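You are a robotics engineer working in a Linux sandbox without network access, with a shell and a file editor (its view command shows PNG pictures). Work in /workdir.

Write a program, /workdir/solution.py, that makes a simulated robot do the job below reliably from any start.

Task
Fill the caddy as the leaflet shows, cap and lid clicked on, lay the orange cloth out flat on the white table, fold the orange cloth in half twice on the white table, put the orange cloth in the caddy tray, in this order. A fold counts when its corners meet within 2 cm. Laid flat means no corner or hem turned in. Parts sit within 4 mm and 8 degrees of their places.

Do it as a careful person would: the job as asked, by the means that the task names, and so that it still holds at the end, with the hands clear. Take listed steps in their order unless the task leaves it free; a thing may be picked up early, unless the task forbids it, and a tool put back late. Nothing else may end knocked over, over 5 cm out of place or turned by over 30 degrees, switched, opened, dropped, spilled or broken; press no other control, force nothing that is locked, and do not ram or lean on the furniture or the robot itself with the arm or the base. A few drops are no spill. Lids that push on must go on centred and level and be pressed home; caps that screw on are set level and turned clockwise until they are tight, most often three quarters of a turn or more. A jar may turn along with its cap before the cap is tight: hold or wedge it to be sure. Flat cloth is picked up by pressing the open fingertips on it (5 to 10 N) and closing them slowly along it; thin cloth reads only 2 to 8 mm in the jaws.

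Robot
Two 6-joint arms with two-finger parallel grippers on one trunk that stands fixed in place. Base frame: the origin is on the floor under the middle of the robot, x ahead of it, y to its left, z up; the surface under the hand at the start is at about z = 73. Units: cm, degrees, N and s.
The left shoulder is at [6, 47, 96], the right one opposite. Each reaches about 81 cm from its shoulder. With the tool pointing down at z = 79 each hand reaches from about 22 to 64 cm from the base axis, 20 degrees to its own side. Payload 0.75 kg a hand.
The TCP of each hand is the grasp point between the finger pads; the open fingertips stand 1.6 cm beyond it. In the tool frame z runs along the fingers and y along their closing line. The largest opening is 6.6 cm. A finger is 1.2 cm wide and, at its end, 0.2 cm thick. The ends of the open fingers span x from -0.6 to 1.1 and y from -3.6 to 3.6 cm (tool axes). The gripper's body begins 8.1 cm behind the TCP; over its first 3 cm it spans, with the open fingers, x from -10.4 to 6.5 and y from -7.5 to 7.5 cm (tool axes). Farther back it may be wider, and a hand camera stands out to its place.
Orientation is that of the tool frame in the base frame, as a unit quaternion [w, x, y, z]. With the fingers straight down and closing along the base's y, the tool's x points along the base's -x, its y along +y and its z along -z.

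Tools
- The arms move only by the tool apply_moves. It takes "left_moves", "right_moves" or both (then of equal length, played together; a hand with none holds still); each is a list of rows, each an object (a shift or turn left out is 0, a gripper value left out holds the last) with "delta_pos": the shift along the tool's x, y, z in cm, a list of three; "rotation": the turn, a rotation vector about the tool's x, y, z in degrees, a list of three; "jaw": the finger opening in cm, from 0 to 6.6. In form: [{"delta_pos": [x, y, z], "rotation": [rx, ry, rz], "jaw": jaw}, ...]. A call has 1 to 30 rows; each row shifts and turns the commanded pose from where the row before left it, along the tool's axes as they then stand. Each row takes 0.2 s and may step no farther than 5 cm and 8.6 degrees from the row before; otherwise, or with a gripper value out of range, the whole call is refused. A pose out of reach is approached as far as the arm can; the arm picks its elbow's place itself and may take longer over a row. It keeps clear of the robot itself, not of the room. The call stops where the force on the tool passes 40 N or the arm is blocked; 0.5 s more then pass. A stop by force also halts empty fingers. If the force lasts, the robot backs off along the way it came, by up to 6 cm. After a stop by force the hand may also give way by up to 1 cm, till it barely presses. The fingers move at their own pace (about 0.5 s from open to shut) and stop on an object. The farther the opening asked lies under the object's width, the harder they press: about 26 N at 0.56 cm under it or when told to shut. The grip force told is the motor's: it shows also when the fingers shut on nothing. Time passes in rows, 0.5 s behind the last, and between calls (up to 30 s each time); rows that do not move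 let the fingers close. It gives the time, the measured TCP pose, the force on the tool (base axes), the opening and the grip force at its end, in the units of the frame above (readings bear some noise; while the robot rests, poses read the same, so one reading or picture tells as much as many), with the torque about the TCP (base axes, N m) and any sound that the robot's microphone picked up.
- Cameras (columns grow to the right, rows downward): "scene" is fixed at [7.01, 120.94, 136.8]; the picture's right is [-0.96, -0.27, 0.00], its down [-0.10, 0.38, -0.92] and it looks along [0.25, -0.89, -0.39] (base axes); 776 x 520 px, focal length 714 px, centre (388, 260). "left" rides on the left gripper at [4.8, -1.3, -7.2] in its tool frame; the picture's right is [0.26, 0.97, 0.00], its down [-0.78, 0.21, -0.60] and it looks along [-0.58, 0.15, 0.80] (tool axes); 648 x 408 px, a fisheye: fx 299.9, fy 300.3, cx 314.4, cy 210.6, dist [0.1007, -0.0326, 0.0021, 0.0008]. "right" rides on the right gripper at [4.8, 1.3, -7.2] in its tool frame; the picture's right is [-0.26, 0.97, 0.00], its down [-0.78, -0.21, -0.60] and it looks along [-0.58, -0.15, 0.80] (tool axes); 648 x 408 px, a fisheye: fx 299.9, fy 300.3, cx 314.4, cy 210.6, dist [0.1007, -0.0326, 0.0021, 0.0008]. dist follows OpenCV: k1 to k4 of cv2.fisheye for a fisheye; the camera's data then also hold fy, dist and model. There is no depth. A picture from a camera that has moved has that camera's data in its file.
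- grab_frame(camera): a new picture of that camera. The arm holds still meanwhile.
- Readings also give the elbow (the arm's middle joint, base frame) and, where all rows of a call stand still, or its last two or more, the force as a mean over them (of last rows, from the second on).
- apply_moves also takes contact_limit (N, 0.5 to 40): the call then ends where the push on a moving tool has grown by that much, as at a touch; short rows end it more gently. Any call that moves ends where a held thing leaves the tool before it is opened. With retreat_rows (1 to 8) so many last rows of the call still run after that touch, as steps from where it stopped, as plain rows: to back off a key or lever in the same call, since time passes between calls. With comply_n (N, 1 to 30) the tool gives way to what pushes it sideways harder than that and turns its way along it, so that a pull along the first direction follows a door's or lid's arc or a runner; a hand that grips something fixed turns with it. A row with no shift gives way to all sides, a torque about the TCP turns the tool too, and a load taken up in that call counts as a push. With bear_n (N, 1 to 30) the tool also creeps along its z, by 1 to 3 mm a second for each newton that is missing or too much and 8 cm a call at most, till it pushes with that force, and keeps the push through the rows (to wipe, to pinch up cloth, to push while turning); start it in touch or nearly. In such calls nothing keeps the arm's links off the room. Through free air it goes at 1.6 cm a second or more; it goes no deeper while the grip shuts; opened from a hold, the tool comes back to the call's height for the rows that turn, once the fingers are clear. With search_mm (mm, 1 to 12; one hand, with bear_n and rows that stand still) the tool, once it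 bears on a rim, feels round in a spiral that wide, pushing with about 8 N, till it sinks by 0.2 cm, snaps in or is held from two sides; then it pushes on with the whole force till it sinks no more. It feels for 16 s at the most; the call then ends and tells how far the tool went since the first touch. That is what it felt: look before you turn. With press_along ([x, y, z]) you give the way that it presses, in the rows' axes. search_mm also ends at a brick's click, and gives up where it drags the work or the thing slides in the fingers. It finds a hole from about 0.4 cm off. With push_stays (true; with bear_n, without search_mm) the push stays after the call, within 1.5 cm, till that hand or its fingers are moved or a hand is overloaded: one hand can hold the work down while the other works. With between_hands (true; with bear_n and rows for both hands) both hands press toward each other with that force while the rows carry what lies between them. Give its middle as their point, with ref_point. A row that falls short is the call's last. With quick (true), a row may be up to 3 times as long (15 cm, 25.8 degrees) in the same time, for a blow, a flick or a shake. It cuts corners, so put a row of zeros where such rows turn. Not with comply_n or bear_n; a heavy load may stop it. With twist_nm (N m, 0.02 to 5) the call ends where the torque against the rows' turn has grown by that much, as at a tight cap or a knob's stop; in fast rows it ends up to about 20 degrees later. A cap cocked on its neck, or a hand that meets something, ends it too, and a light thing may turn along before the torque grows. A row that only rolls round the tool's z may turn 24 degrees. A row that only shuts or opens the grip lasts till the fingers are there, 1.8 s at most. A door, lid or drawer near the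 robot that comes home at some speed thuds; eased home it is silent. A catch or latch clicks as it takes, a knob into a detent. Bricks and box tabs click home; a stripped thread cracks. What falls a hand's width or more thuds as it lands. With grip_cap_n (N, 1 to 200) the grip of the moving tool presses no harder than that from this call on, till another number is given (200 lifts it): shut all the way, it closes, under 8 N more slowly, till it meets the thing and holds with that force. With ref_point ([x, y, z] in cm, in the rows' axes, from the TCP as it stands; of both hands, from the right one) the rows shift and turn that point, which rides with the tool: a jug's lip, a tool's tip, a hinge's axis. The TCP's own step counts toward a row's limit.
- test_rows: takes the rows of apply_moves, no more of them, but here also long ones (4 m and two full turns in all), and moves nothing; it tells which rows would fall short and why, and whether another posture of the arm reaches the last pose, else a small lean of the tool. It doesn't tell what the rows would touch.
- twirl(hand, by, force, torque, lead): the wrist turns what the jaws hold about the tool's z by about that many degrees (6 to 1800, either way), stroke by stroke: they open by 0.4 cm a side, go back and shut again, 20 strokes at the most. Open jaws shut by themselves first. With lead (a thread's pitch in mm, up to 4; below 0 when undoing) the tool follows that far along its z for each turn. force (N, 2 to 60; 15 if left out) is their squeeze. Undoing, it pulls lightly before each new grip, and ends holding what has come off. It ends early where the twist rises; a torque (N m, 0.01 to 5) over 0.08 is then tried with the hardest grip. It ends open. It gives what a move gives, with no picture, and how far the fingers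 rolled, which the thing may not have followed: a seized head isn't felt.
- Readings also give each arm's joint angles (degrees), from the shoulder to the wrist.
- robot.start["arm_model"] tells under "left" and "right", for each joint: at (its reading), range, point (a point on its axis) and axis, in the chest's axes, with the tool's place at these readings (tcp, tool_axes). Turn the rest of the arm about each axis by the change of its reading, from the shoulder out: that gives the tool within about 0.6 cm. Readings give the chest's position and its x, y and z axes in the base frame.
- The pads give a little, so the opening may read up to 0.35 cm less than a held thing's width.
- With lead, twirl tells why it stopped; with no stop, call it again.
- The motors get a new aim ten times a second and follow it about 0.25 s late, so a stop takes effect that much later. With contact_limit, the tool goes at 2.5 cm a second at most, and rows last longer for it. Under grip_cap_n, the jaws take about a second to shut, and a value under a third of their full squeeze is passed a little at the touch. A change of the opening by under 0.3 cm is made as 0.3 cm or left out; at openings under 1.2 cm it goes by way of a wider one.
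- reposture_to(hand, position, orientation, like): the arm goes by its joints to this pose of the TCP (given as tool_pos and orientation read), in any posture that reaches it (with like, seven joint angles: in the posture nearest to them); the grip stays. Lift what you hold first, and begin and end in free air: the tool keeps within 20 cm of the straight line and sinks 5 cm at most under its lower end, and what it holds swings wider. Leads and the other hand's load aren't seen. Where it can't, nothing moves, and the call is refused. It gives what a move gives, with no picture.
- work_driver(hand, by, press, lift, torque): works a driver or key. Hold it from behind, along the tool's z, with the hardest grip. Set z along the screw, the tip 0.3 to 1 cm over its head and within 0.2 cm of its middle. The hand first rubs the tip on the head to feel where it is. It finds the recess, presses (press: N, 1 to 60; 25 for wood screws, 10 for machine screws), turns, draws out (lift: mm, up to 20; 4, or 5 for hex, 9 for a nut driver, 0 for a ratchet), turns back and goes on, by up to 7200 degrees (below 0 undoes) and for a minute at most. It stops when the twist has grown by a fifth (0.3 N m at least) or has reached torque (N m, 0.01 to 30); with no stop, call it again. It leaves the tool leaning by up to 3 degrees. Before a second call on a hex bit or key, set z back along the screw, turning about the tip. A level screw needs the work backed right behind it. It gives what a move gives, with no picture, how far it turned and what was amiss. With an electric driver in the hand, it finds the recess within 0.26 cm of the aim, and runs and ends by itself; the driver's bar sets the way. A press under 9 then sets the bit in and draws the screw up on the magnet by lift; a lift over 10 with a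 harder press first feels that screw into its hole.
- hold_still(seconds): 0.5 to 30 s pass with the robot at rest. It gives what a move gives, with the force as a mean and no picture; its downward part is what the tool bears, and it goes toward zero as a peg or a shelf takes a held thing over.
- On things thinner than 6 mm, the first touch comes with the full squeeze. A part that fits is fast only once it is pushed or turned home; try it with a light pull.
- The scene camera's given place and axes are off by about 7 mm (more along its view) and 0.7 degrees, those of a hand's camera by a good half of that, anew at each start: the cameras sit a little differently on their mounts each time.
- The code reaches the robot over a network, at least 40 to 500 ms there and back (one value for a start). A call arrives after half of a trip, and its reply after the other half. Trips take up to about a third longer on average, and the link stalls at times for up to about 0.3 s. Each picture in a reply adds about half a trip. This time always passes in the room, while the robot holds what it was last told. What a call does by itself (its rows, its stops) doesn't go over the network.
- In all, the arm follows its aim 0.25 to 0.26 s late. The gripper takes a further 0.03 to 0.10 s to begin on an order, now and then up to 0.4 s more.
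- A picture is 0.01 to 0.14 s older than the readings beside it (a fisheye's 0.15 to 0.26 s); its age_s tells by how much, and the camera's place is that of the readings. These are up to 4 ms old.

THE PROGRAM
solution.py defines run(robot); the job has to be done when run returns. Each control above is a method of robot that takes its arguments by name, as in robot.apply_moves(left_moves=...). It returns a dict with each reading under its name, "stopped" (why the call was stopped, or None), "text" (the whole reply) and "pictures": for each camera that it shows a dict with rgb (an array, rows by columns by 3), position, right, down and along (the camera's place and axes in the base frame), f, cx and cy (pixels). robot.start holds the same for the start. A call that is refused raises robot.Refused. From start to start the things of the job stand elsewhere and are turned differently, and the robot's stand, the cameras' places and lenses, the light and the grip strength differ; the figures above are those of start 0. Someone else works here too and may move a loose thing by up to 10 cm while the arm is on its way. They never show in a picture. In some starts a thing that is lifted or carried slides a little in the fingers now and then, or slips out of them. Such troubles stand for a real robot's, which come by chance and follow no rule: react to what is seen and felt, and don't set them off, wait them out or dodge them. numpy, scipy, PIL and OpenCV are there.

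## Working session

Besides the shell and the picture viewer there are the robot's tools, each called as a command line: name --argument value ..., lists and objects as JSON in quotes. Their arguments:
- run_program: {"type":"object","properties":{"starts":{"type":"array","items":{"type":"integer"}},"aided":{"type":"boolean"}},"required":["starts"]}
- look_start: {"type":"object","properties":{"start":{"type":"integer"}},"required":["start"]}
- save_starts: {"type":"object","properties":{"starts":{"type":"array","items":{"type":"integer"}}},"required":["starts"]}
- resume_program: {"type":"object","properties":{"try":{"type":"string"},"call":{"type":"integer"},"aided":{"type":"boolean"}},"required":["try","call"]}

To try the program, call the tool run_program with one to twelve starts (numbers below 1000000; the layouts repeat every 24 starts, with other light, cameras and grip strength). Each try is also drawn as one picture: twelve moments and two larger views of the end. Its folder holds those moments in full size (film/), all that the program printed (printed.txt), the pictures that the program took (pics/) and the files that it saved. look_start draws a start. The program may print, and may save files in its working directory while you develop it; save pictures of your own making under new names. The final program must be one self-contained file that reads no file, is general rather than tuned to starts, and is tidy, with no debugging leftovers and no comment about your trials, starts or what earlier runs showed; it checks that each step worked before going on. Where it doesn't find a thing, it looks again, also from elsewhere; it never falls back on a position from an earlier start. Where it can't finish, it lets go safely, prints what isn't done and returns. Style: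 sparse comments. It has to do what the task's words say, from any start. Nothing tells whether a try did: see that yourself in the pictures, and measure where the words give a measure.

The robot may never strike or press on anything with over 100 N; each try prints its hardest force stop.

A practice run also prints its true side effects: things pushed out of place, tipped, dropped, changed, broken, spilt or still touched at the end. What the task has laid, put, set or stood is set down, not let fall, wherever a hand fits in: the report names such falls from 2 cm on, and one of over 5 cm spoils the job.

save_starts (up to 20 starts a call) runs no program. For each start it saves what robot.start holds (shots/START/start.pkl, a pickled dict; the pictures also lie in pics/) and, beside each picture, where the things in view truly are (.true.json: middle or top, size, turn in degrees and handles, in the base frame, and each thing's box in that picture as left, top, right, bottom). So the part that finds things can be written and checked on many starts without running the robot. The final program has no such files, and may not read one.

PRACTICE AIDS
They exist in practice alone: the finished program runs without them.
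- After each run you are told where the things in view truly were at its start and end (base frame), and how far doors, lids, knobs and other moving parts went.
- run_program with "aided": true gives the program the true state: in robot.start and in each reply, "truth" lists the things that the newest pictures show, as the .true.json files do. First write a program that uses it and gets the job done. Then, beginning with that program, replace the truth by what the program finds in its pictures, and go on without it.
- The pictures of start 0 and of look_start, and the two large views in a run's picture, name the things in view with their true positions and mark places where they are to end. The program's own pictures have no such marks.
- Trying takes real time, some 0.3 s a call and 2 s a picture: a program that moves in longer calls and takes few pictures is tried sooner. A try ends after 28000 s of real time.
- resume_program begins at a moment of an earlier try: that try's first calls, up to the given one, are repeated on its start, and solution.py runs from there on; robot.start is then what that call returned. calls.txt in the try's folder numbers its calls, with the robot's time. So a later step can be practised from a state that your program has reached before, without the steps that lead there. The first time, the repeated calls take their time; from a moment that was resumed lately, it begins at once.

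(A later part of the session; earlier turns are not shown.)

```bash
cd /workdir && cat src/c_models.py src/d_arm.py
```

```text
# ---------------------------------------------------------------- the hand as its camera sees it

PAD = vec(0.33, 0.0, 1.66)
BLADE = [(0.83, 0, 1.66), (0.83, 0.22, 1.66), (-0.16, 0, 1.66), (-0.16, 0.22, 1.66), (1.48, 1.55, -1.5),
         (-1.81, 0.46, -3), (2.06, 2.72, -4.3), (2.06, 0.8, -4.3), (-3, 0.9, -6.4), (0, 0.9, -7), (0, 3, -7)]
KNUCKLE = [(x, y, z) for y in (0.6, 2.9) for x, z in
           ((2.1, -4.3), (2.6, -4.4), (2.9, -4.75), (3.0, -5.2), (2.9, -5.6), (2.1, -8), (1, -7.5), (1.3, -4.8))]


class Mount:
    """Where a hand's camera sits in the tool frame, measured on the fingers in its picture."""

    def __init__(self, side):
        s = 1 if side == 'left' else -1
        self.told_p = vec(4.84, -1.27 * s, -7.25)
        self.told_R = turn([0, 0, -14.94 * s]) @ np.array([[0, -0.8013, -0.5982], [1, 0, 0], [0, -0.5982, 0.8013]])
        self.told_R = Rotation.from_matrix(self.told_R).as_matrix()
        self.p, self.R, self.share = self.told_p, self.told_R, 0.6

    def measure(self, view, gap):
        pairs, signs = [], []
        for s in (-1, 1):
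            a, a2, b, _, d, c = (np.array(BLADE[:6]) + [0, gap / 2, 0]) * [1, s, 1]
            for piece in (segment(a, b, 0.1)[1:-1], segment(b, c, 0.25)[1:], segment(d, a2, 0.18)[:-1]):
                pairs.append(piece)
                signs += [-s] * len(piece)
        pairs, signs = np.concatenate(pairs), np.array(signs)

        def place(x):
            return view.image_of((pairs - self.told_p - x[:3]) @ (turn(x[3:]) @ self.told_R))

        def contrast(x):
            q = place(x)
            n = 3 * normals_of(q) * signs[:, None]
            return np.clip(sample(shade, q[:, 0] + n) - sample(shade, q[:, 0] - n), -0.2, 0.8).mean()

        shade, span = np.log(view.grey + 8), np.arange(-1.0, 1.01, 0.1)
        first = max((vec(dx, dy, dz, 0, 0, 0) for dx in span for dy in span for dz in (-0.5, 0, 0.5)), key=contrast)
        x, share, _ = fit_edges(view.grey, lambda x: (signs, place), first, (np.zeros(6), [0.3] * 6), (8, 5, 3, 2), 8)
        if share > self.share:
            self.p, self.R, self.share = self.told_p + x[:3], turn(x[3:]) @ self.told_R, share

    def fingers(self, view, gap):
        mask = np.zeros(view.grey.shape, np.uint8)
        for s in (-1, 1):
            for body in (BLADE, KNUCKLE):
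                corners = (np.array(body) + [0, gap / 2, 0]) * [1, s, 1]
                points = (corners[:, None] + corners[None]).reshape(-1, 3) / 2
                cv2.fillConvexPoly(mask, cv2.convexHull(np.int32(view.image_of((points - self.p) @ self.R))), 1)
        return cv2.dilate(mask, np.ones((7, 7), np.uint8)) > 0


# ---------------------------------------------------------------- the caddy (origin: under the tray's middle)

FAR = 24


class Caddy:
    HALF, WALL, HEIGHT, FLOOR, END = 9.43, 0.45, 2.17, 0.5, 15.18
    SOCKETS = {'tin': (12.28, -5.8, 2.23, 2.67, 1.7), 'brush': (12.28, 0.0, 0.68, 1.12, 3.6),
               'spray': (12.28, 5.97, 1.62, 2.05, 3.6)}

    def __init__(self, xy=(0, 0), yaw=0.0):
        self.origin, self.R = at(xy, TABLE), turn([0, 0, yaw])
        h, i = self.HALF, self.HALF - self.WALL
        self.boxes = [((-h, -h, 0), (h, h, self.FLOOR), 0.36), ((h, -h, 0), (self.END, h, self.FLOOR), 0.3)]
        for lo, hi in (((-h, -h), (-i, h)), ((i, -h), (h, h)), ((-h, -h), (h, -i)), ((-h, i), (h, h))):
            self.boxes.append(((*lo, 0), (*hi, self.HEIGHT), 0.42))
        pieces = []
        for half in (h, i):
            corners = [(-half, -half), (half, -half), (half, half), (-half, half)]
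            pieces += [segment(at(corners[k - 1], self.HEIGHT), at(corners[k], self.HEIGHT), 0.45) for k in range(4)]
        plate = [(h, -h), (self.END, -h), (self.END, h), (h, h)]
        pieces += [segment(at(plate[k], self.FLOOR), at(plate[k + 1], self.FLOOR), 0.45) for k in range(3)]
        foot = [(self.END, h), (-h, h), (-h, -h), (self.END, -h)]
        pieces += [segment(at(foot[k], 0.02), at(foot[k + 1], 0.02), 0.45) for k in range(3)]
        for x, y, inner, outer, top in self.SOCKETS.values():
            pieces += [arc(vec(x, y, top), r, n=int(16 + 12 * r)) for r in (inner, outer)]
        self.pairs = np.concatenate(pieces)

    @property
    def yaw(self):
        return heading(self.R[:, 0])

    def world(self, points):
        return self.origin + np.asarray(points, float) @ self.R.T

    def local(self, points):
        return (np.asarray(points, float) - self.origin) @ self.R

    def place_of(self, part, height):
        return self.world([*self.SOCKETS[part.socket][:2], height])

    def cast(self, eye, rays):
        """Range and rough brightness of what each ray meets."""
        far, shade = np.full(len(rays), 1e3), np.ones(len(rays))

        def meet(t, valid, value):
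            nearer = valid & (t > 0) & (t < far)
            far[nearer] = t[nearer]
            shade[nearer] = np.broadcast_to(value, t.shape)[nearer]

        rays = np.where(np.abs(rays) < 1e-9, 1e-9, rays)
        for lo, hi, top_shade in self.boxes:
            a, b = (np.array(lo) - eye) / rays, (np.array(hi) - eye) / rays
            enter = np.minimum(a, b)
            meet(enter.max(1), enter.max(1) < np.maximum(a, b).min(1), np.where(enter.argmax(1) == 2, top_shade, 0.2))
        for x, y, inner, outer, top in self.SOCKETS.values():
            o, d = eye[:2] - (x, y), rays[:, :2]
            t = (top - eye[2]) / rays[:, 2]
            r = np.linalg.norm(o + d * t[:, None], axis=1)
            meet(t, (r > inner) & (r < outer), 0.42)
            dd, od = (d * d).sum(1), d @ o
            for radius, sign in ((outer, -1), (inner, 1)):
                root = od ** 2 - dd * (o @ o - radius ** 2)
                t = (-od + sign * np.sqrt(np.abs(root))) / dd
                z = eye[2] + t * rays[:, 2]
                meet(t, (root > 0) & (z > 0) & (z < top), 0.2)
        return far, shade

    def edges_seen(self, view):
        """Indices of the edge points in view, and whether each gets brighter or darker along its normal."""
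        q = view.pixels(self.world(self.pairs))
        eye, n = self.local(view.p), normals_of(q)
        to_points = self.pairs[:, 0] - eye
        reach = np.linalg.norm(to_points, axis=1)
        shown = (self.cast(eye, to_points / reach[:, None])[0] > reach - 0.15) & view.sees(q[:, 0])
        before, after = (self.cast(eye, view.rays(q[:, 0] + s * n) @ self.R)[1] for s in (-1.0, 1.0))
        keep = np.flatnonzero(shown & (np.abs(after - before) > np.where(reach < FAR, 0.1, 0.4)))
        return keep, np.sign(after - before)[keep]

    def locate(self, view, slack, tilt=1.0, guesses=1):
        """Moves the view's pose till the caddy's edges fit.

        Gives the share of the edge points that fit, and their number.
        """
        R0, p0, pivot = view.R, view.p, view.reading[0]
        points = self.world(self.pairs)

        def placed(x):
            E = turn(x[3:])
            return E @ R0, pivot + E @ (p0 - pivot) + x[:3]

        def image(x, keep):
            R, p = placed(x)
            return view.image_of((points[keep] - p) @ R)

        def edges(x):
            view.R, view.p = placed(x)
            keep, signs = self.edges_seen(view)
            return signs, lambda x: image(x, keep)

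        keep, signs = (a[::2] for a in self.edges_seen(view))
        if len(keep) < 20:
            return 0.0, 0
        shade = np.log(view.grey + 10)
        slopes = np.dstack([np.clip(cv2.Sobel(shade, -1, *d) / 4, -0.15, 0.15) for d in ((1, 0), (0, 1))])
        slopes = cv2.GaussianBlur(slopes * view.clear[..., None], (0, 0), 0.8)
        span = np.arange(-slack, slack + 0.01, max(0.08, slack / 16))
        shifts = np.stack(np.meshgrid(span, span), -1).reshape(-1, 2)
        tips = [(0, 0)] + [tuple(tilt * toward(a)) for a in range(0, 360, 60) if guesses > 1]
        starts = []
        for tip in tips:
            for dz in np.linspace(-0.5, 0.5, 3) * slack:
                for spin in np.linspace(-2, 2, 3 if tilt < 2 else 5) * tilt:
                    x = vec(0, 0, dz, *tip, spin)
                    q = image(x, keep)
                    drift = np.stack([(image(x + 0.1 * e, keep) - q)[:, 0] / 0.1 for e in np.eye(6)[:2]])
                    met = sample(slopes, q[:, 0] + np.tensordot(shifts, drift, 1), cv2.INTER_NEAREST)
                    score = (met * (normals_of(q) * signs[:, None])).sum((1, 2))
                    starts.append((score.max(), x + np.r_[shifts[score.argmax()], 0, 0, 0, 0]))
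        starts = [x for _, x in sorted(starts, key=lambda s: -s[0])[:guesses + 1]] + [np.zeros(6)]
        spread, root = vec(slack, slack, 0.6 * slack, tilt, tilt, tilt), np.sqrt(view.grey)
        fits = [fit_edges(root, edges, x, (np.zeros(6), spread), (7, 5, 4, 3, 2, 2), 0.15) for x in starts]
        x, share, count = max(fits, key=lambda fit: fit[2] - 2.5 * norm(fit[0] / spread) ** 2)
        view.R, view.p = placed(x)
        return share, count

    def seen_in(self, view, slack, tilt, guesses=1):
        """The caddy where a view shows it, or None if it is not near its place."""
        R, p, seen = view.R, view.p, Caddy(self.origin, self.yaw)
        share, count = seen.locate(view, slack, tilt, guesses)
        E = R @ view.R.T
        seen.origin, seen.R, seen.share, seen.count = p + E @ (seen.origin - view.p), E @ seen.R, share, count
        view.R, view.p = R, p
        return seen if share > 0.45 and count > 50 else None

    @classmethod
    def guess(cls, view):
        """The dark oblong on the light table that looks most like the caddy."""
        cell = 0.5
        grid = np.stack(np.meshgrid(np.arange(15, 85, cell), np.arange(-75, 60, cell), indexing='ij'), -1)
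        px = view.pixels(np.dstack([grid, np.full(grid.shape[:2], TABLE + 1.5)]))
        dark = np.where(sample(view.hsv[..., 2], px) < 0.52, 1.0, -1.0) * view.sees(px)
        offsets = np.stack(np.meshgrid(*[np.arange(-22, 22.1, cell)] * 2, indexing='ij'), -1)
        middle, best = vec((cls.END - cls.HALF) / 2, 0), (-1e9, None)
        for yaw in range(-40, 41, 8):
            spin = turn([0, 0, yaw])[:2, :2]
            outside = (np.abs(offsets @ spin - middle) - vec((cls.END + cls.HALF) / 2, cls.HALF)).max(-1)
            score = cv2.filter2D(dark, -1, (outside < 0) - 2.0 * ((outside > 0.5) & (outside < 3)),
                                 borderType=cv2.BORDER_CONSTANT)
            if score.max() > best[0]:
                best = (score.max(), (grid.reshape(-1, 2)[score.argmax()], yaw))
        return cls(*best[1])


# ---------------------------------------------------------------- the round parts

def frame_along(axis):
    side = unit(np.cross(vec(0.1, 1, 0), axis))
    return np.column_stack([side, np.cross(axis, side), axis])


class Part:
    """A round part, known by its coloured bands: (colour, radius, from, to, coloured on top too)."""

    def __init__(self, name, radius, height, grip, bands, socket, entry, seat, foot=0.0, hidden=0.0):
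        """grip: the fingertips' height on it; entry and seat: its height as it enters its place, and in it."""
        self.name, self.radius, self.height, self.grip, self.bands = name, radius, height, grip, bands
        self.socket, self.entry, self.seat, self.foot, self.hidden = socket, entry, seat, foot, hidden
        self.opening = min(6.6, 2 * radius + 2.6)
        self.base, self.placed = None, False

    def shown(self, hidden):
        return [(colour, r, max(low, hidden), high, solid) for colour, r, low, high, solid in self.bands]

    def balls(self):
        r = max(self.radius, 0.9)
        if self.height < 2 * r:
            return [(*(self.base + at((r - 0.6) * toward(a), self.height - 0.6)), 0.7) for a in range(0, 360, 30)]
        return [(*(self.base + z * UP), r) for z in np.linspace(r, self.height - 0.7 * r, 8)]

    def hide(self, view, base, axis, low=0.0):
        ends = [arc(z * UP, self.radius + 0.15, n=16)[:, 0] for z in np.linspace(low, self.height, 4)]
        hull = cv2.convexHull(np.int32(view.pixels(base + np.concatenate(ends) @ frame_along(axis).T)))
        view.clear = view.clear & (cv2.fillConvexPoly(np.zeros(view.grey.shape, np.uint8), hull, 1) == 0)

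    @staticmethod
    def outline(band, base, axis, eye):
        _, r, low, high, solid = band
        F = frame_along(axis)
        eye = (eye - base) @ F
        mid, half = math.atan2(eye[1], eye[0]), math.acos(min(1.0, r / max(norm(eye[:2]), 1e-6)))
        sides = [[vec(r * math.cos(a), r * math.sin(a), z) for z in (low, high)] for a in (mid + half, mid - half)]
        n = int(8 + 8 * r)
        pieces = [arc(low * UP, r, mid - half, mid + half, n)]
        if high > low:
            pieces.append(segment(*sides[0], 0.25))
        pieces.append(arc(high * UP, r, mid + half, mid - half + 2 * math.pi * solid, n + n // 2 * solid))
        if high > low:
            pieces.append(segment(*sides[1][::-1], 0.25))
        return np.concatenate(pieces)

    def drawn(self, view, band, base, axis):
        return view.pixels(base + self.outline(band, base, axis, view.p) @ frame_along(axis).T)

    def match(self, view, mask, base, axis=UP, band=None):
        """Pixels where the colour is as foreseen, and pixels where it is or should be."""
        q = self.drawn(view, band or self.shown(self.hidden)[0], base, axis)[:, 0]
        pad = int(3 + 0.15 * np.ptp(q, axis=0).min())
        lo = np.maximum(q.min(0).astype(int) - pad, 0)
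        hi = np.minimum(q.max(0).astype(int) + pad + 1, mask.shape[::-1])
        if (hi - lo).min() < 2:
            return 0, 0
        window = np.s_[lo[1]:hi[1], lo[0]:hi[0]]
        shape = np.zeros(mask[window].shape, np.uint8)
        cv2.fillPoly(shape, [np.int32((q - lo) * 8)], 1, 8, 3)
        around = (cv2.dilate(shape, np.ones((2 * pad + 1,) * 2, np.uint8)) > 0) & view.clear[window]
        return int((mask[window] & around & (shape > 0)).sum()), int(((mask[window] | (shape > 0)) & around).sum())

    def fit(self, view, base, axis, spread, frame=np.eye(3), bands=None):
        """Fits the part near a given pose. spread: how far it may shift and turn about the frame's axes.

        Gives its base, its axis and the share of its outline that fits.
        """
        bands, spread = bands or self.shown(self.hidden), np.asarray(spread, float)
        middle = (bands[0][2] + bands[0][3]) / 2
        pivot, rows = base + middle * axis, view.grey.shape[0]
        mask = view.mask(bands[0][0])

        def placed(x):
            new_axis = turn(frame @ x[3:]) @ axis
            return pivot + frame @ x[:3] - middle * new_axis, new_axis

        def overlap(x):
            both, either = self.match(view, mask, *placed(x), bands[0])
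            return both / (either + 20) - 0.004 * ((x / spread) ** 2).sum()

        def edges(x):
            at_base, at_axis = placed(x)
            pairs = [self.outline(band, at_base, at_axis, view.p) for band in bands]
            layer = np.concatenate([np.full(len(p), k * rows) for k, p in enumerate(pairs)])
< truncated lines 295-328 >
...      _, _, stats, middles = cv2.connectedComponentsWithStats(joined)
            for area, middle in zip(stats[1:, 4], middles[1:]):
                base = at(view.on_level(middle, TABLE + self.foot + (low + high) / 2), TABLE + self.foot)
                if area < 25 or not allowed(base):
                    continue
                base, _, share = self.fit(view, base, UP, [0.8, 0.8, 0.1, 0.1, 0.1, 0.1])
                both, either = self.match(view, mask, base)
                score = both / (either + 40) * (0.5 + share)
                if score < 0.45:
                    continue
                for other, other_mask in zip(views, masks):
                    if other is not view:
                        near = [self.match(other, other_mask, base + 0.7 * vec(i, j, 0))
                                for i in (-1, 0, 1) for j in (-1, 0, 1)]
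                        both, either = max(near, key=lambda m: m[0] / (m[1] + 40))
                        score += 0.5 * (both - 0.35 * either) / (either + 100)
                if score > max(best[0], 0.45):
                    best = (score, base)
        return best[1]


def make_parts():
    """The parts in the leaflet's order."""
    return [Part('tin', 2.15, 3.7, 1.9, [('yellow', 1.94, 3.7, 3.7, True), ('purple', 2.29, 1.3, 2.95, False)], 'tin', 1.7, 0.55),
            Part('lid', 2.4, 1.3, 0.35, [('purple', 2.4, 0.0, 1.3, True)], 'tin', 4.25, 3.45),
            Part('brush', 0.65, 11.0, 4.6, [('red', 0.68, 0.1, 6.97, False)], 'brush', 3.6, 0.55, foot=0.6, hidden=1.8),
            Part('spray', 1.55, 9.6, 4.4, [('blue', 1.67, 3.78, 6.9, False)], 'spray', 3.6, 0.55),
            Part('cap', 1.5, 3.0, 0.9, [('blue', 1.5, 0.0, 3.0, True)], 'spray', 10.15, 7.9)]


# ---------------------------------------------------------------- the arms

def raised(q, by):
    return q + vec(0, 0, by, 0, 0, 0)


def tip_of(q):
    return q[:3] + axes(q) @ PAD


def tip_pose(p, yaw, tilt=(0, 0)):
    return pose(p - attitude(yaw, tilt) @ PAD, yaw, tilt)


def clearance(q, gap, balls):
    """Least distance from the hand at a pose to balls (x, y, z, radius)."""
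    x, y, z = ((balls[:, :3] - q[:3]) @ axes(q)).T
    y, back = np.abs(y), np.clip(PAD[2] - z, 0, 7)

    def box(x0, x1, y0, y1, end):
        return np.linalg.norm([np.maximum(np.maximum(x0 - x, x - x1), 0), np.maximum(np.maximum(y0 - y, y - y1), 0),
                               np.maximum(z - end, 0)], axis=0)

    fingers = box(-0.16 - 0.4 * back, 0.83 + 0.31 * back, gap / 2, gap / 2 + 0.25 + 0.41 * back, PAD[2])
    body = np.minimum.reduce([box(-3.5, 3.5, 0, 7.5, -8), box(-10.4, 0, 0, 3.2, -8), box(0, 6.5, 0, 3.2, -6.3)])
    return float((np.minimum(fingers, body) - balls[:, 3]).min())


def hand_balls(q):
    balls = np.array([(0, 0, -1, 2.8), (0, 0, -5.5, 4), (0, 5, -10, 3), (0, -5, -10, 3), (-7.5, 0, -11, 3.3),
                      (4, 0, -9, 2.8), (0, 0, -12, 4.5), (0, 0, -19, 4.5)])
    return np.column_stack([q[:3] + balls[:, :3] @ axes(q).T, balls[:, 3]])


class Arm:
    """One arm. Poses are true ones: the readings, corrected for the offsets of the joints."""
    PLAY = vec(0.28, 0.8, 0.4, 0.22, 0.17, 0.4)  # degrees by which friction lets each joint trail its command
    SAG = vec(0, -0.4, 0, 0, 0, 0)

    def __init__(self, rig, side):
        self.rig, self.side, self.sign = rig, side, 1 if side == 'left' else -1
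        self.shoulder = vec(*rig.robot.start['arm_model'][side]['point'][1]) + rig.robot.start['chest position']
        self.mount = Mount(side)
        self.offsets, self.sag = np.zeros(6), self.SAG
        self.read(rig.robot.start)
        self.sync()

    def read(self, reply):
        w, x, y, z = reply[self.side + '_orientation']
        self.reading = vec(*reply[self.side + '_tool_pos']), Rotation.from_quat([x, y, z, w]).as_matrix()
        self.gap, self.force = reply[self.side + '_finger_gap'], vec(*reply[self.side + '_force'])

    def sync(self):
        self.command = self.reading

    def bound_drift(self):
        """In free air the command lies no farther from the reading than load and friction can hold the arm."""
        lag = self.joints_to(*self.command)
        excess = self.levers(*self.reading) @ (lag - np.clip(lag, self.SAG - self.PLAY - 0.9, self.SAG + self.PLAY + 0.9))
        self.command = self.command[0] - excess[:3], turn(-excess[3:]) @ self.command[1]
        self.sag = np.clip(np.clip(self.SAG, lag - self.PLAY, lag + self.PLAY), -1.1, 1.1)

    def links(self, p, R):
        """Wrist and elbow from the shoulder, and the axes of the six joints, with the tool at a pose."""
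        wrist = p - HAND * R[:, 2] - self.shoulder
        out, side = unit(wrist[:2]), unit(vec(-wrist[1], wrist[0], 0))
        bent = math.degrees(math.acos(min(1.0, norm(wrist) / (UPPER_ARM + FOREARM))))
        r, z = UPPER_ARM * toward(heading((norm(wrist[:2]), wrist[2])) + bent)
        forearm = unit(wrist - at(r * out, z))
        return wrist, at(r * out, z), np.array([UP, side, side, forearm, unit(np.cross(forearm, R[:, 2])), R[:, 2]])

    def levers(self, p, R):
        """The shift and the turn of the tool for a degree of each joint."""
        wrist, elbow, joints = self.links(p, R)
        arms = p - self.shoulder - np.array([0 * wrist, 0 * wrist, elbow, wrist, wrist, wrist])
        return np.hstack([np.radians(np.cross(joints, arms)), joints]).T

    def true(self, p, R):
        error = self.levers(p, R) @ self.offsets
        return p + error[:3], turn(error[3:]) @ R

    def told(self, q, rounds=3):
        """What the robot reads when the hand is truly at a pose."""
        goal = p, R = q[:3], axes(q)
        for _ in range(rounds):
            error = self.levers(p, R) @ self.offsets
            p, R = goal[0] - error[:3], turn(-error[3:]) @ goal[1]
        return p, R

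    def as_pose(self, p, R):
        yaw, tilt = angles_of(R)
        return pose(p, self.yaw_at(p, yaw), tilt)

    @property
    def now(self):
        return self.as_pose(*self.true(*self.reading))

    @property
    def aim(self):
        return self.as_pose(*self.true(*self.command))

    @property
    def tip(self):
        return tip_of(self.now)

    def azimuth(self, p):
        return heading(p[:2] - self.shoulder[:2])

    def yaw_at(self, p, yaw):
        return self.azimuth(p) + wrap(yaw - self.azimuth(p))

    def spare(self, q):
        """By about how many cm a pose lies within reach and within the wrist's ranges."""
        p, R = self.told(q, 1)
        wrist, _, (_, side, _, forearm, hinge, along) = self.links(p, R)
        bend, roll = (math.degrees(math.acos(np.clip(c, -1, 1))) for c in (forearm @ along, hinge @ side))
        yaw = q[3] - self.azimuth(q)
        spin = yaw + wrap(heading((hinge @ R[:, 1], -hinge @ R[:, 0])) - yaw)
        r, z = norm(wrist[:2]), wrist[2]
        outer = UPPER_ARM + FOREARM - norm(wrist)
        if heading((r, z)) < LOWEST_RISE and r > UPPER_ARM:
            outer = FOREARM - norm(vec(r, z) - UPPER_ARM * toward(LOWEST_RISE))
        return min(outer, norm(wrist) - 16, (bend - 15) / 5, (124 - bend) / 3, (140 - roll) / 8, (172 - abs(spin)) / 5)

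    def eased(self, q, spare=1.0, most=70):
        """The pose, leaned outward about the fingertips as far as is needed to reach it."""
        tip, best = tip_of(q), (self.spare(q), q)
        for lean in np.arange(1.5, min(most, 38 + 3 * (tip[2] - TABLE)) - norm(q[4:]), 1.5):
            if best[0] >= spare:
                break
            leaned = tip_pose(tip, q[3], q[4:] + lean * toward(self.azimuth(tip)))
            best = max(best, (self.spare(leaned), leaned), key=lambda option: option[0])
        return best[1]

    def tip_at(self, p, yaw=None, tilt=(0, 0)):
        return self.eased(tip_pose(p, self.azimuth(p) if yaw is None else self.yaw_at(p, yaw), tilt))

    def viewing(self, target, height, yaw, tilt=(0, 0)):
        """A pose that shows the target just short of the gap between the fingers, the camera so far above it."""
        R = attitude(yaw, tilt)
        ray = R @ self.mount.R @ vec(0, -0.25, 1)
        return pose(target + ray * height / ray[2] - R @ self.mount.p, yaw, tilt)

    def rows(self, poses, jaw=None):
        rows = []
        for q in poses:
            (p0, R0), (p, R) = self.command, self.told(q)
            shift, spin = capped((p - p0) @ R0, 4.98), capped(turn_of(R0.T @ R), 8.55)
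            row = {'delta_pos': shift.tolist(), 'rotation': spin.tolist()}
            rows.append(row if jaw is None else dict(row, jaw=float(jaw)))
            self.command = p0 + R0 @ shift, R0 @ turn(spin)
        return rows

    def go(self, *way, **options):
        return self.rig.go({self: way}, **options)

    def fly(self, *way, **options):
        """A long move through free air; by the joints if the wrist cannot follow the straight way."""
        stopped = self.go(*way, step=4.8, rest=1, **options)
        if stopped == 'out of reach':
            p, R = self.told(raised(way[-1], max(0, TABLE + 22 - way[-1][2])))
            try:
                self.read(self.rig.robot.reposture_to(hand=self.side, position=p.tolist(), like=[0, 20, 0, 80, 0, 80, 0],
                                                      orientation=np.roll(Rotation.from_matrix(R).as_quat(), 1).tolist()))
            except self.rig.robot.Refused:
                return stopped
            self.sync()
            stopped = self.go(way[-1], rest=1, **options)
        self.bound_drift()
        return stopped

    def joints_to(self, p, R):
        return np.linalg.solve(self.levers(*self.reading), np.r_[p - self.reading[0], turn_of(R @ self.reading[1].T)])

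    def led(self, q):
        """The way to a near pose, each joint given the lead that its friction and its load take up."""
        wanted = self.joints_to(*self.told(q))
        lead = self.levers(*self.reading) @ (self.sag + self.PLAY * np.clip(wanted / 0.1, -1, 1))
        return [self.as_pose(end[:3] + lead[:3], turn(lead[3:]) @ axes(end)) for end in (self.now, q)]

    def learn_sag(self, before):
        moved, lag = -self.joints_to(*before), self.joints_to(*self.command)
        sag = self.sag + np.where(np.abs(moved) > 0.3, 0.6, 0) * (lag - self.PLAY * np.sign(moved) - self.sag)
        self.sag = np.clip(np.clip(sag, lag - self.PLAY, lag + self.PLAY), -1.1, 1.1)

    def creep(self, q, step=0.4, free=True):
        return self.rig.creep({self: q}, step, free)

    def settle(self, q, within, tries=3):
        for _ in range(tries):
            self.creep(q, max(0.3, norm(q[:3] - self.now[:3]) / 4))
            miss = tip_of(q) - self.tip
            if norm(miss[:2]) < within and abs(miss[2]) < 0.25:
                return

    def note_settle(self, *a):
        pass

    def jaw(self, opening, **options):
        return self.go(self.aim, jaw=opening, **options)

    def press(self, force, poses=(), rest=0, jaws=(), **options):
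        """Bears down with a force: at rest, then through poses, then while the jaws move."""
        along = -axes(self.aim)[2]
        down = self.command[1] @ along
        rows = [{}] * rest + self.rows(poses) + [{'jaw': float(j), 'delta_pos': [0, 0, 0.002]} for j in jaws]
        stopped = self.rig.play({self: rows}, bear_n=force, press_along=along.tolist(), **options)
        if not stopped:
            p, R = self.command
            self.command = p + down * ((self.reading[0] - p) @ down + 0.2 + force / 15), R
        return stopped

    def unload(self):
        """Ends a push: the stop at a touch makes the robot take the measured pose as its command."""
        self.rig.play({self: [{'delta_pos': (-0.3 * UP @ self.command[1]).tolist()}] * 8}, contact_limit=0.5)
        self.sync()

    def look(self):
        return self.placed(View(self.rig.robot.grab_frame(camera=self.side)['pictures'][self.side]))

    def placed(self, view):
        if self.mount.share < 0.85 and self.gap > 6:
            self.mount.measure(view, self.gap)
        view.arm, view.reading, view.whole = self, self.reading, view.clear
        view.clear = view.clear & ~self.mount.fingers(view, self.gap)
        return self.reckon(view)

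    def reckon(self, view, error=np.zeros(6)):
        """Sets a view's pose by the readings that it was taken at."""
        p, R = self.true(*view.reading)
        R = turn(error[3:]) @ R
        view.R, view.p = R @ self.mount.R, p + error[:3] + R @ self.mount.p
        return view

    def error_in(self, view):
        """By how much the readings miss a view that was placed by the caddy."""
        R = view.R @ self.mount.R.T
        return np.r_[view.p - R @ self.mount.p - view.reading[0], turn_of(R @ view.reading[1].T)]


def in_steps(paths, cm, degrees):
    fine = {arm: path[:1] for arm, path in paths.items()}
    for goals in list(zip(*paths.values()))[1:]:
        spans = [goal - fine[arm][-1] for arm, goal in zip(paths, goals)]
        n = max(1, *(math.ceil(max(norm(s[:3]) / cm, norm(s[3:]) / degrees)) for s in spans))
        for arm, span in zip(paths, spans):
            fine[arm] += [fine[arm][-1] + span * k / n for k in range(1, n + 1)]
    return fine


class Rig:
    def __init__(self, robot):
        self.robot = robot
        self.left, self.right = Arm(self, 'left'), Arm(self, 'right')
        self.arms = (self.left, self.right)
        self.heard, self.clicked = '', False

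    def go(self, ways, step=4.0, jaw=None, rest=0, **options):
        """Moves hands through equally many poses, in time with each other. Gives why it stopped, or None."""
        paths = in_steps({arm: [arm.aim, *way] for arm, way in ways.items()}, step, 7.0)
        paths = in_steps({arm: path[:1] + [arm.eased(q, 0.5) for q in path[1:]] for arm, path in paths.items()}, 4.9, 8.2)
        return self.play({arm: arm.rows(path[1:] + [path[-1]] * rest, jaw) for arm, path in paths.items()}, **options)

    def creep(self, goals, step, free=True):
        """A short, slow and exact move. free: nothing is touched on the way."""
        before = {arm: arm.reading for arm in goals}
        stopped = self.go({arm: arm.led(q) for arm, q in goals.items()}, step=step)
        for arm, q in goals.items():
            if free and not stopped:
                arm.learn_sag(before[arm])
            arm.note_settle(tip_of(q) - arm.tip)
        return stopped

    def play(self, rows, **options):
        self.heard = ''
        for k in range(0, max(map(len, rows.values())), 30):
            reply = self.robot.apply_moves(**{arm.side + '_moves': r[k:k + 30] for arm, r in rows.items()}, **options)
            self.heard += reply['text']
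            self.clicked |= any(word in str(reply.get('heard')) for word in ('snap', 'click'))
            stopped = reply['stopped'] or ('out of reach' if 'out of reach' in reply['text'] else None)
            for arm in self.arms:
                arm.read(reply)
                if arm in rows and stopped:
                    arm.sync()
            if stopped:
                return stopped
        return None
```

```bash
cd /workdir && sed -n 290,332p src/c_models.py; cat src/e_cell.py src/f_sheet.py
```

```text
        def edges(x):
            at_base, at_axis = placed(x)
            pairs = [self.outline(band, at_base, at_axis, view.p) for band in bands]
            layer = np.concatenate([np.full(len(p), k * rows) for k, p in enumerate(pairs)])
            pairs = np.concatenate(pairs)

            def image(x):
                b, a = placed(x)
                return view.pixels(b + pairs @ frame_along(a).T)

            keep = view.sees(image(x)[:, 0])
            return np.ones(keep.sum()), lambda x: (image(x) + layer[:, None, None] * vec(0, 1))[keep]

        x = np.zeros(6)
        best = overlap(x)
        for size in (1.0, 0.5, 0.25, 0.12):
            for _ in range(5):
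                steps = [x + s * size * spread * e for e in np.eye(6)[spread > 0.11] for s in (-1, 1)]
                scores = [overlap(step) for step in steps]
                if max(scores) <= best:
                    break
                best, x = max(scores), steps[int(np.argmax(scores))]
        layers = []
        for band in bands:
            tint = view.tint(band[0])
            shown = tint[view.mask(band[0])] if band[0] in COLOURS else np.zeros(0)
            layers.append(np.tanh(tint / (0.6 * np.median(shown) if len(shown) > 30 else 0.3)))
        x, share, count = fit_edges(np.vstack(layers), edges, x, (np.zeros(6), spread), (8, 6, 4, 3, 2), 0.06)
        return *placed(x), share if count >= 12 else 0.0

    def find(self, views, allowed):
        """Where the part stands on the table, by all views together, or None."""
        colour, r, low, high, _ = self.shown(self.hidden)[0]
        masks = [view.mask(colour) & view.clear for view in views]
        best = (0.0, None)
        for view, mask in zip(views, masks):
            joined = cv2.morphologyEx(mask.view(np.uint8), cv2.MORPH_CLOSE, np.ones((3, 3), np.uint8))
            _, _, stats, middles = cv2.connectedComponentsWithStats(joined)
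            for area, middle in zip(stats[1:, 4], middles[1:]):
                base = at(view.on_level(middle, TABLE + self.foot + (low + high) / 2), TABLE + self.foot)
                if area < 25 or not allowed(base):
                    continue


# ---------------------------------------------------------------- the work place

BENCH = (16.5, 83.0)  # front edge and top of the robot's own stand


class Cell(Rig):
    """The arms, and the caddy by which their readings are corrected."""

    def __init__(self, robot):
        super().__init__(robot)
        self.caddy, self.parts, self.fixtures = None, make_parts(), np.zeros((0, 4))
        self.views = [arm.placed(View(robot.start['pictures'][arm.side])) for arm in self.arms]

    def home(self, arm):
        return pose(arm.shoulder + vec(25, -3 * arm.sign, 4), 0)

    def park(self, *arms):
        ways = {arm: [raised(arm.aim, max(0, 92 - arm.aim[2])), self.home(arm)]
                for arm in arms if norm(arm.aim - self.home(arm)) > 3}
        if ways:
            self.go(ways, step=4.8)

    def look_from(self, arm, q, jaw=6.6):
        """A picture from high up, with the other arm out of the way."""
        self.park(*[other for other in self.arms if other is not arm and abs(other.now[1] - q[1]) < 45])
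        arm.fly(raised(arm.aim, max(0, 92 - arm.aim[2])), arm.eased(q), jaw=jaw)
        return arm.look()

    def facing(self, arm, p, target):
        """A pose at p that has the target in the open part of the picture."""
        yaw = arm.azimuth(p) + np.clip(wrap(heading(target - p) - arm.azimuth(p)), -150, 150)
        lean = math.degrees(math.atan2(norm((target - p)[:2]) + 4.8, p[2] + 7.2 - target[2])) - 20
        return pose(p, yaw, np.clip(lean, -15, 45) * toward(yaw))

    def adjust(self, views):
        """Fits the caddy's place and the offsets of all joints to views that were each placed by the caddy."""
        caddy, rows = self.caddy, views[0].grey.shape[0]
        usual = [np.linalg.inv(arm.levers(arm.shoulder + vec(42, 0, -8), attitude(0))) for arm in self.arms]

        def place(x):
            caddy.origin, caddy.R = at(x, TABLE), turn([0, 0, x[2]])
            errors = x[3:].reshape(-1, 6)
            for arm, to_joints, error in zip(self.arms, usual, errors):
                arm.offsets = to_joints @ error
            for view, error in zip(views, errors[2:]):
                view.arm.reckon(view, error)

        def edges(x):
            place(x)
            kept, signs = zip(*map(caddy.edges_seen, views))

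            def image(x):
                place(x)
                return np.concatenate([view.pixels(caddy.world(caddy.pairs[keep])) + (0, k * rows)
                                       for k, (view, keep) in enumerate(zip(views, kept))])

            return np.concatenate(signs), image

        x = np.r_[caddy.origin[:2], caddy.yaw, np.zeros(12), np.ravel([view.arm.error_in(view) for view in views])]
        prior = np.r_[x[:3], 0 * x[3:]], np.r_[9, 9, 20, ([0.2] * 3 + [2] * 3) * 2, ([0.1] * 3 + [0.15] * 3) * len(views)]
        x, share, _ = fit_edges(np.vstack([view.grey for view in views]), edges, x, prior, (3, 5, 4, 3, 2, 2), 5)
        place(x)
        self.fit_note = share, x
        return share > 0.7 and np.abs(x[15:]).max() < 0.6

    def sight(self, view, used):
        """Adds a view to those that the calibration rests on, if it shows the caddy."""
        caddy = self.caddy or Caddy.guess(view)
        share, count = caddy.locate(view.arm.reckon(view), 1.5 if used and view.arm is self.left else 3, 3.5, 8)
        if share > 0.65 and count > 80:
            self.caddy = caddy
            used.append(view)
            return self.adjust(used)
        return False

    def calibrate(self):
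        for y in (-25, -40, -12):
            self.caddy, used = None, []
            if y != -25 or not self.sight(self.views[1], used):
                self.views.append(self.look_from(self.right, pose(vec(32, y, 108), 0)))
                if not self.sight(self.views[-1], used):
                    continue
            middle, good = self.caddy.world([2, 0, 0]), []
            for arm, p in ((self.right, middle + vec(-17, -11, 31)), (self.right, middle + vec(-8, 0, 21)),
                           (self.right, middle + vec(-17, 19, 29)), (self.left, vec(30, max(middle[1] + 22, -8), 102))):
                self.views.append(self.look_from(arm, self.facing(arm, p, middle)))
                good.append(self.sight(self.views[-1], used))
            if good[-1] and len(used) > 3:
                for view in self.views:
                    view.arm.reckon(view)
                return
        raise Trouble('the cameras could not be set by the caddy')

    def set_caddy(self, caddy):
        self.caddy = caddy
        for part in self.parts:
            if part.placed:
                part.base = caddy.place_of(part, part.seat)

    def find_caddy(self, arm, hold=None):
        """Looks for the caddy from high up, wherever it stands now."""
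        middle = self.caddy.world([2, 0, 0])
        for offset in ((-15, 0, 31), (-15, 12, 33), (-15, -12, 33)):
            view = self.look_from(arm, self.facing(arm, middle + offset, middle), None if hold else 6.6)
            if hold:
                hold.part.hide(view, *hold.world())
            seen = Caddy.guess(view).seen_in(view, 3, 2.5, 8)
            if seen and seen.share > 0.55:
                return self.set_caddy(Caddy(seen.origin, seen.yaw))
        raise Trouble('the caddy was not found')

    def obstacles(self, but=None):
        """What a hand may run into, as balls."""
        caddy, edge = self.caddy, Caddy.HALF - 0.2
        balls = [(BENCH[0] - 2, y, BENCH[1] - 2, 4.5) for y in range(-60, 60, 2)]
        balls += [(*caddy.world([*p, 1.7]), 0.5) for u in np.linspace(-edge, edge, 20) for e in (-edge, edge)
                  for p in ((u, e), (e, u))]
        balls += [(*caddy.world([x + r * math.cos(a), y + r * math.sin(a), top - 0.4]), 0.4)
                  for x, y, _, r, top in Caddy.SOCKETS.values() for a in np.arange(0, 6.2, 0.5)]
        balls += [ball for part in self.parts if part is not but and part.base is not None for ball in part.balls()]
        return np.vstack([balls, self.fixtures])


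# ---------------------------------------------------------------- the cloth as seen from above

SIDE = 27.0


def across(v):
    return vec(-v[1], v[0])


def angle_between(a, b):
    return abs(wrap(heading(a) - heading(b)))


def line_through(points):
    middle = points.mean(0)
    along = np.linalg.svd(points - middle, full_matrices=False)[2][0]
    return middle, along * np.sign(along @ (points[-1] - points[0]))


class Corner:
    """A convex corner of an outline. Its sides lead ahead and back along the outline and stay straight for runs."""

    def __init__(self, outline, index):
        self.index, self.sides, self.runs, middles = index, [], [], []
        for way in (1, -1):
            points = outline[(index + way * np.arange(len(outline) // 2)) % len(outline)]
            end = 14
            for _ in range(4):
                middle, along = line_through(points[3:min(max(end - 3, 14), 40)])
                end = 3 + int(np.argmax(np.r_[np.abs((points[3:] - middle) @ across(along)) > 0.7, True]))
            middles.append(middle)
            self.sides.append(along)
            self.runs.append(norm(points[end - 1] - points[0]))
        self.angle = angle_between(*self.sides)
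        self.p = outline[index]
        meet = middles[0] + self.sides[0] * np.linalg.lstsq(np.column_stack(self.sides), middles[1] - middles[0], None)[0][0]
        self.blunt = norm(meet - self.p)
        if self.blunt < 1.2:
            self.p = meet
        self.trueness = math.exp(-((self.angle - 88) / 18) ** 2 - (self.blunt / 1.2) ** 2) * min(1, min(self.runs) / 6)


class Sheet:
    """The cloth's outline. Each later group of views overrides the earlier ones where it sees."""
    CELL, STEP, LOW = 0.2, 0.25, vec(18, -62)

    def __init__(self, *groups, level=TABLE + 0.15):
        grid = self.LOW + self.CELL * np.moveaxis(np.indices((290, 580)), 0, -1)
        points = np.dstack([grid, np.full(grid.shape[:2], level)])
        shown = np.full(grid.shape[:2], np.nan, np.float32)
        for views in groups:
            least = np.fmin.reduce([self.cloth_in(view, points) for view in views])
            shown = np.where(np.isnan(least), shown, least)
        self.unseen = np.isnan(shown)
        labels, n = ndimage.label(cv2.morphologyEx((shown > 0.42).view(np.uint8), cv2.MORPH_OPEN, np.ones((3, 3), np.uint8)))
        sizes = np.bincount(labels.ravel(), minlength=2)[1:]
        self.found = sizes.max() * self.CELL ** 2 > 12
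        self.corners, self.whole = [], False
        if not self.found:
            return
        self.mask = ndimage.binary_fill_holes(labels == 1 + sizes.argmax())
        self.mask |= (shown > 0.42) & ndimage.binary_dilation(self.mask, iterations=3)
        self.whole = not (ndimage.binary_dilation(self.mask, iterations=2) & ~self.mask & self.unseen).any()
        self.area = self.mask.sum() * self.CELL ** 2
        self.middle = grid[self.mask].mean(0)
        self.inside = np.float32(self.CELL * np.where(self.mask, ndimage.distance_transform_edt(self.mask) - 0.5,
                                                      0.5 - ndimage.distance_transform_edt(~self.mask)))
        contours = cv2.findContours(self.mask.view(np.uint8), cv2.RETR_EXTERNAL, cv2.CHAIN_APPROX_NONE)[0]
        ring = self.LOW + self.CELL * ndimage.gaussian_filter1d(max(contours, key=len)[:, 0, ::-1] * 1.0, 1, 0, mode='wrap')
        if cv2.contourArea(np.float32(ring), True) < 0:
            ring = ring[::-1]
        ring = np.vstack([ring, ring[:1]])
        along = np.r_[0, np.cumsum(np.linalg.norm(np.diff(ring, axis=0), axis=1))]
        self.outline = np.column_stack([np.interp(np.arange(0, along[-1], self.STEP), along, c) for c in ring.T])
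        ahead, back = np.roll(self.outline, -9, 0) - self.outline, self.outline - np.roll(self.outline, 9, 0)
        bend = wrap(np.degrees(np.arctan2(ahead[:, 1], ahead[:, 0]) - np.arctan2(back[:, 1], back[:, 0])))
        peaks = (bend > 28) & (bend == ndimage.maximum_filter1d(bend, 15, mode='wrap'))
        self.corners = [Corner(self.outline, k) for k in np.flatnonzero(peaks)]

    @staticmethod
    def cloth_in(view, points):
        """How orange each point looks; not a number where something dark or the picture's edge hides it."""
        hue, saturation, value = np.moveaxis(view.hsv, -1, 0)
        orange = saturation * np.clip(2 - np.abs(wrap(hue - COLOURS['orange'][0])) / 9, 0, 1)
        dark = cv2.dilate(((value < 0.42) & (saturation < 0.3)).view(np.uint8), np.ones((5, 5), np.uint8)) > 0
        px = view.pixels(points)
        hidden = (sample(dark.view(np.uint8), px, cv2.INTER_NEAREST) > 0) | ~view.sees(px)
        return np.where(hidden, np.nan, sample(np.float32(orange), px))

    def depth(self, points):
        """How far points lie inside the outline."""
        return sample(self.inside, ((np.asarray(points) - self.LOW) / self.CELL)[..., ::-1])

    def between(self, a, b):
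        """The outline from one corner ahead to another."""
        return np.roll(self.outline, -a.index, 0)[:(b.index - a.index) % len(self.outline) + 1]

    def corner_near(self, p, within):
        near = [c for c in self.corners if norm(c.p - p) < within]
        return min(near, key=lambda c: norm(c.p - p) + abs(c.angle - 88) / 30, default=None)

    def quad(self):
        """The four corners that span most of the cloth, anticlockwise, and how far the outline strays from them."""
        if len(self.corners) < 4:
            return None, 99.0
        best = max(itertools.combinations(self.corners, 4), key=lambda cs: cv2.contourArea(np.float32([c.p for c in cs])))
        stray = max(np.abs((self.between(a, b) - a.p) @ across(unit(b.p - a.p))).max()
                    for a, b in zip(best, best[1:] + best[:1]))
        return np.array([c.p for c in best]), stray
```

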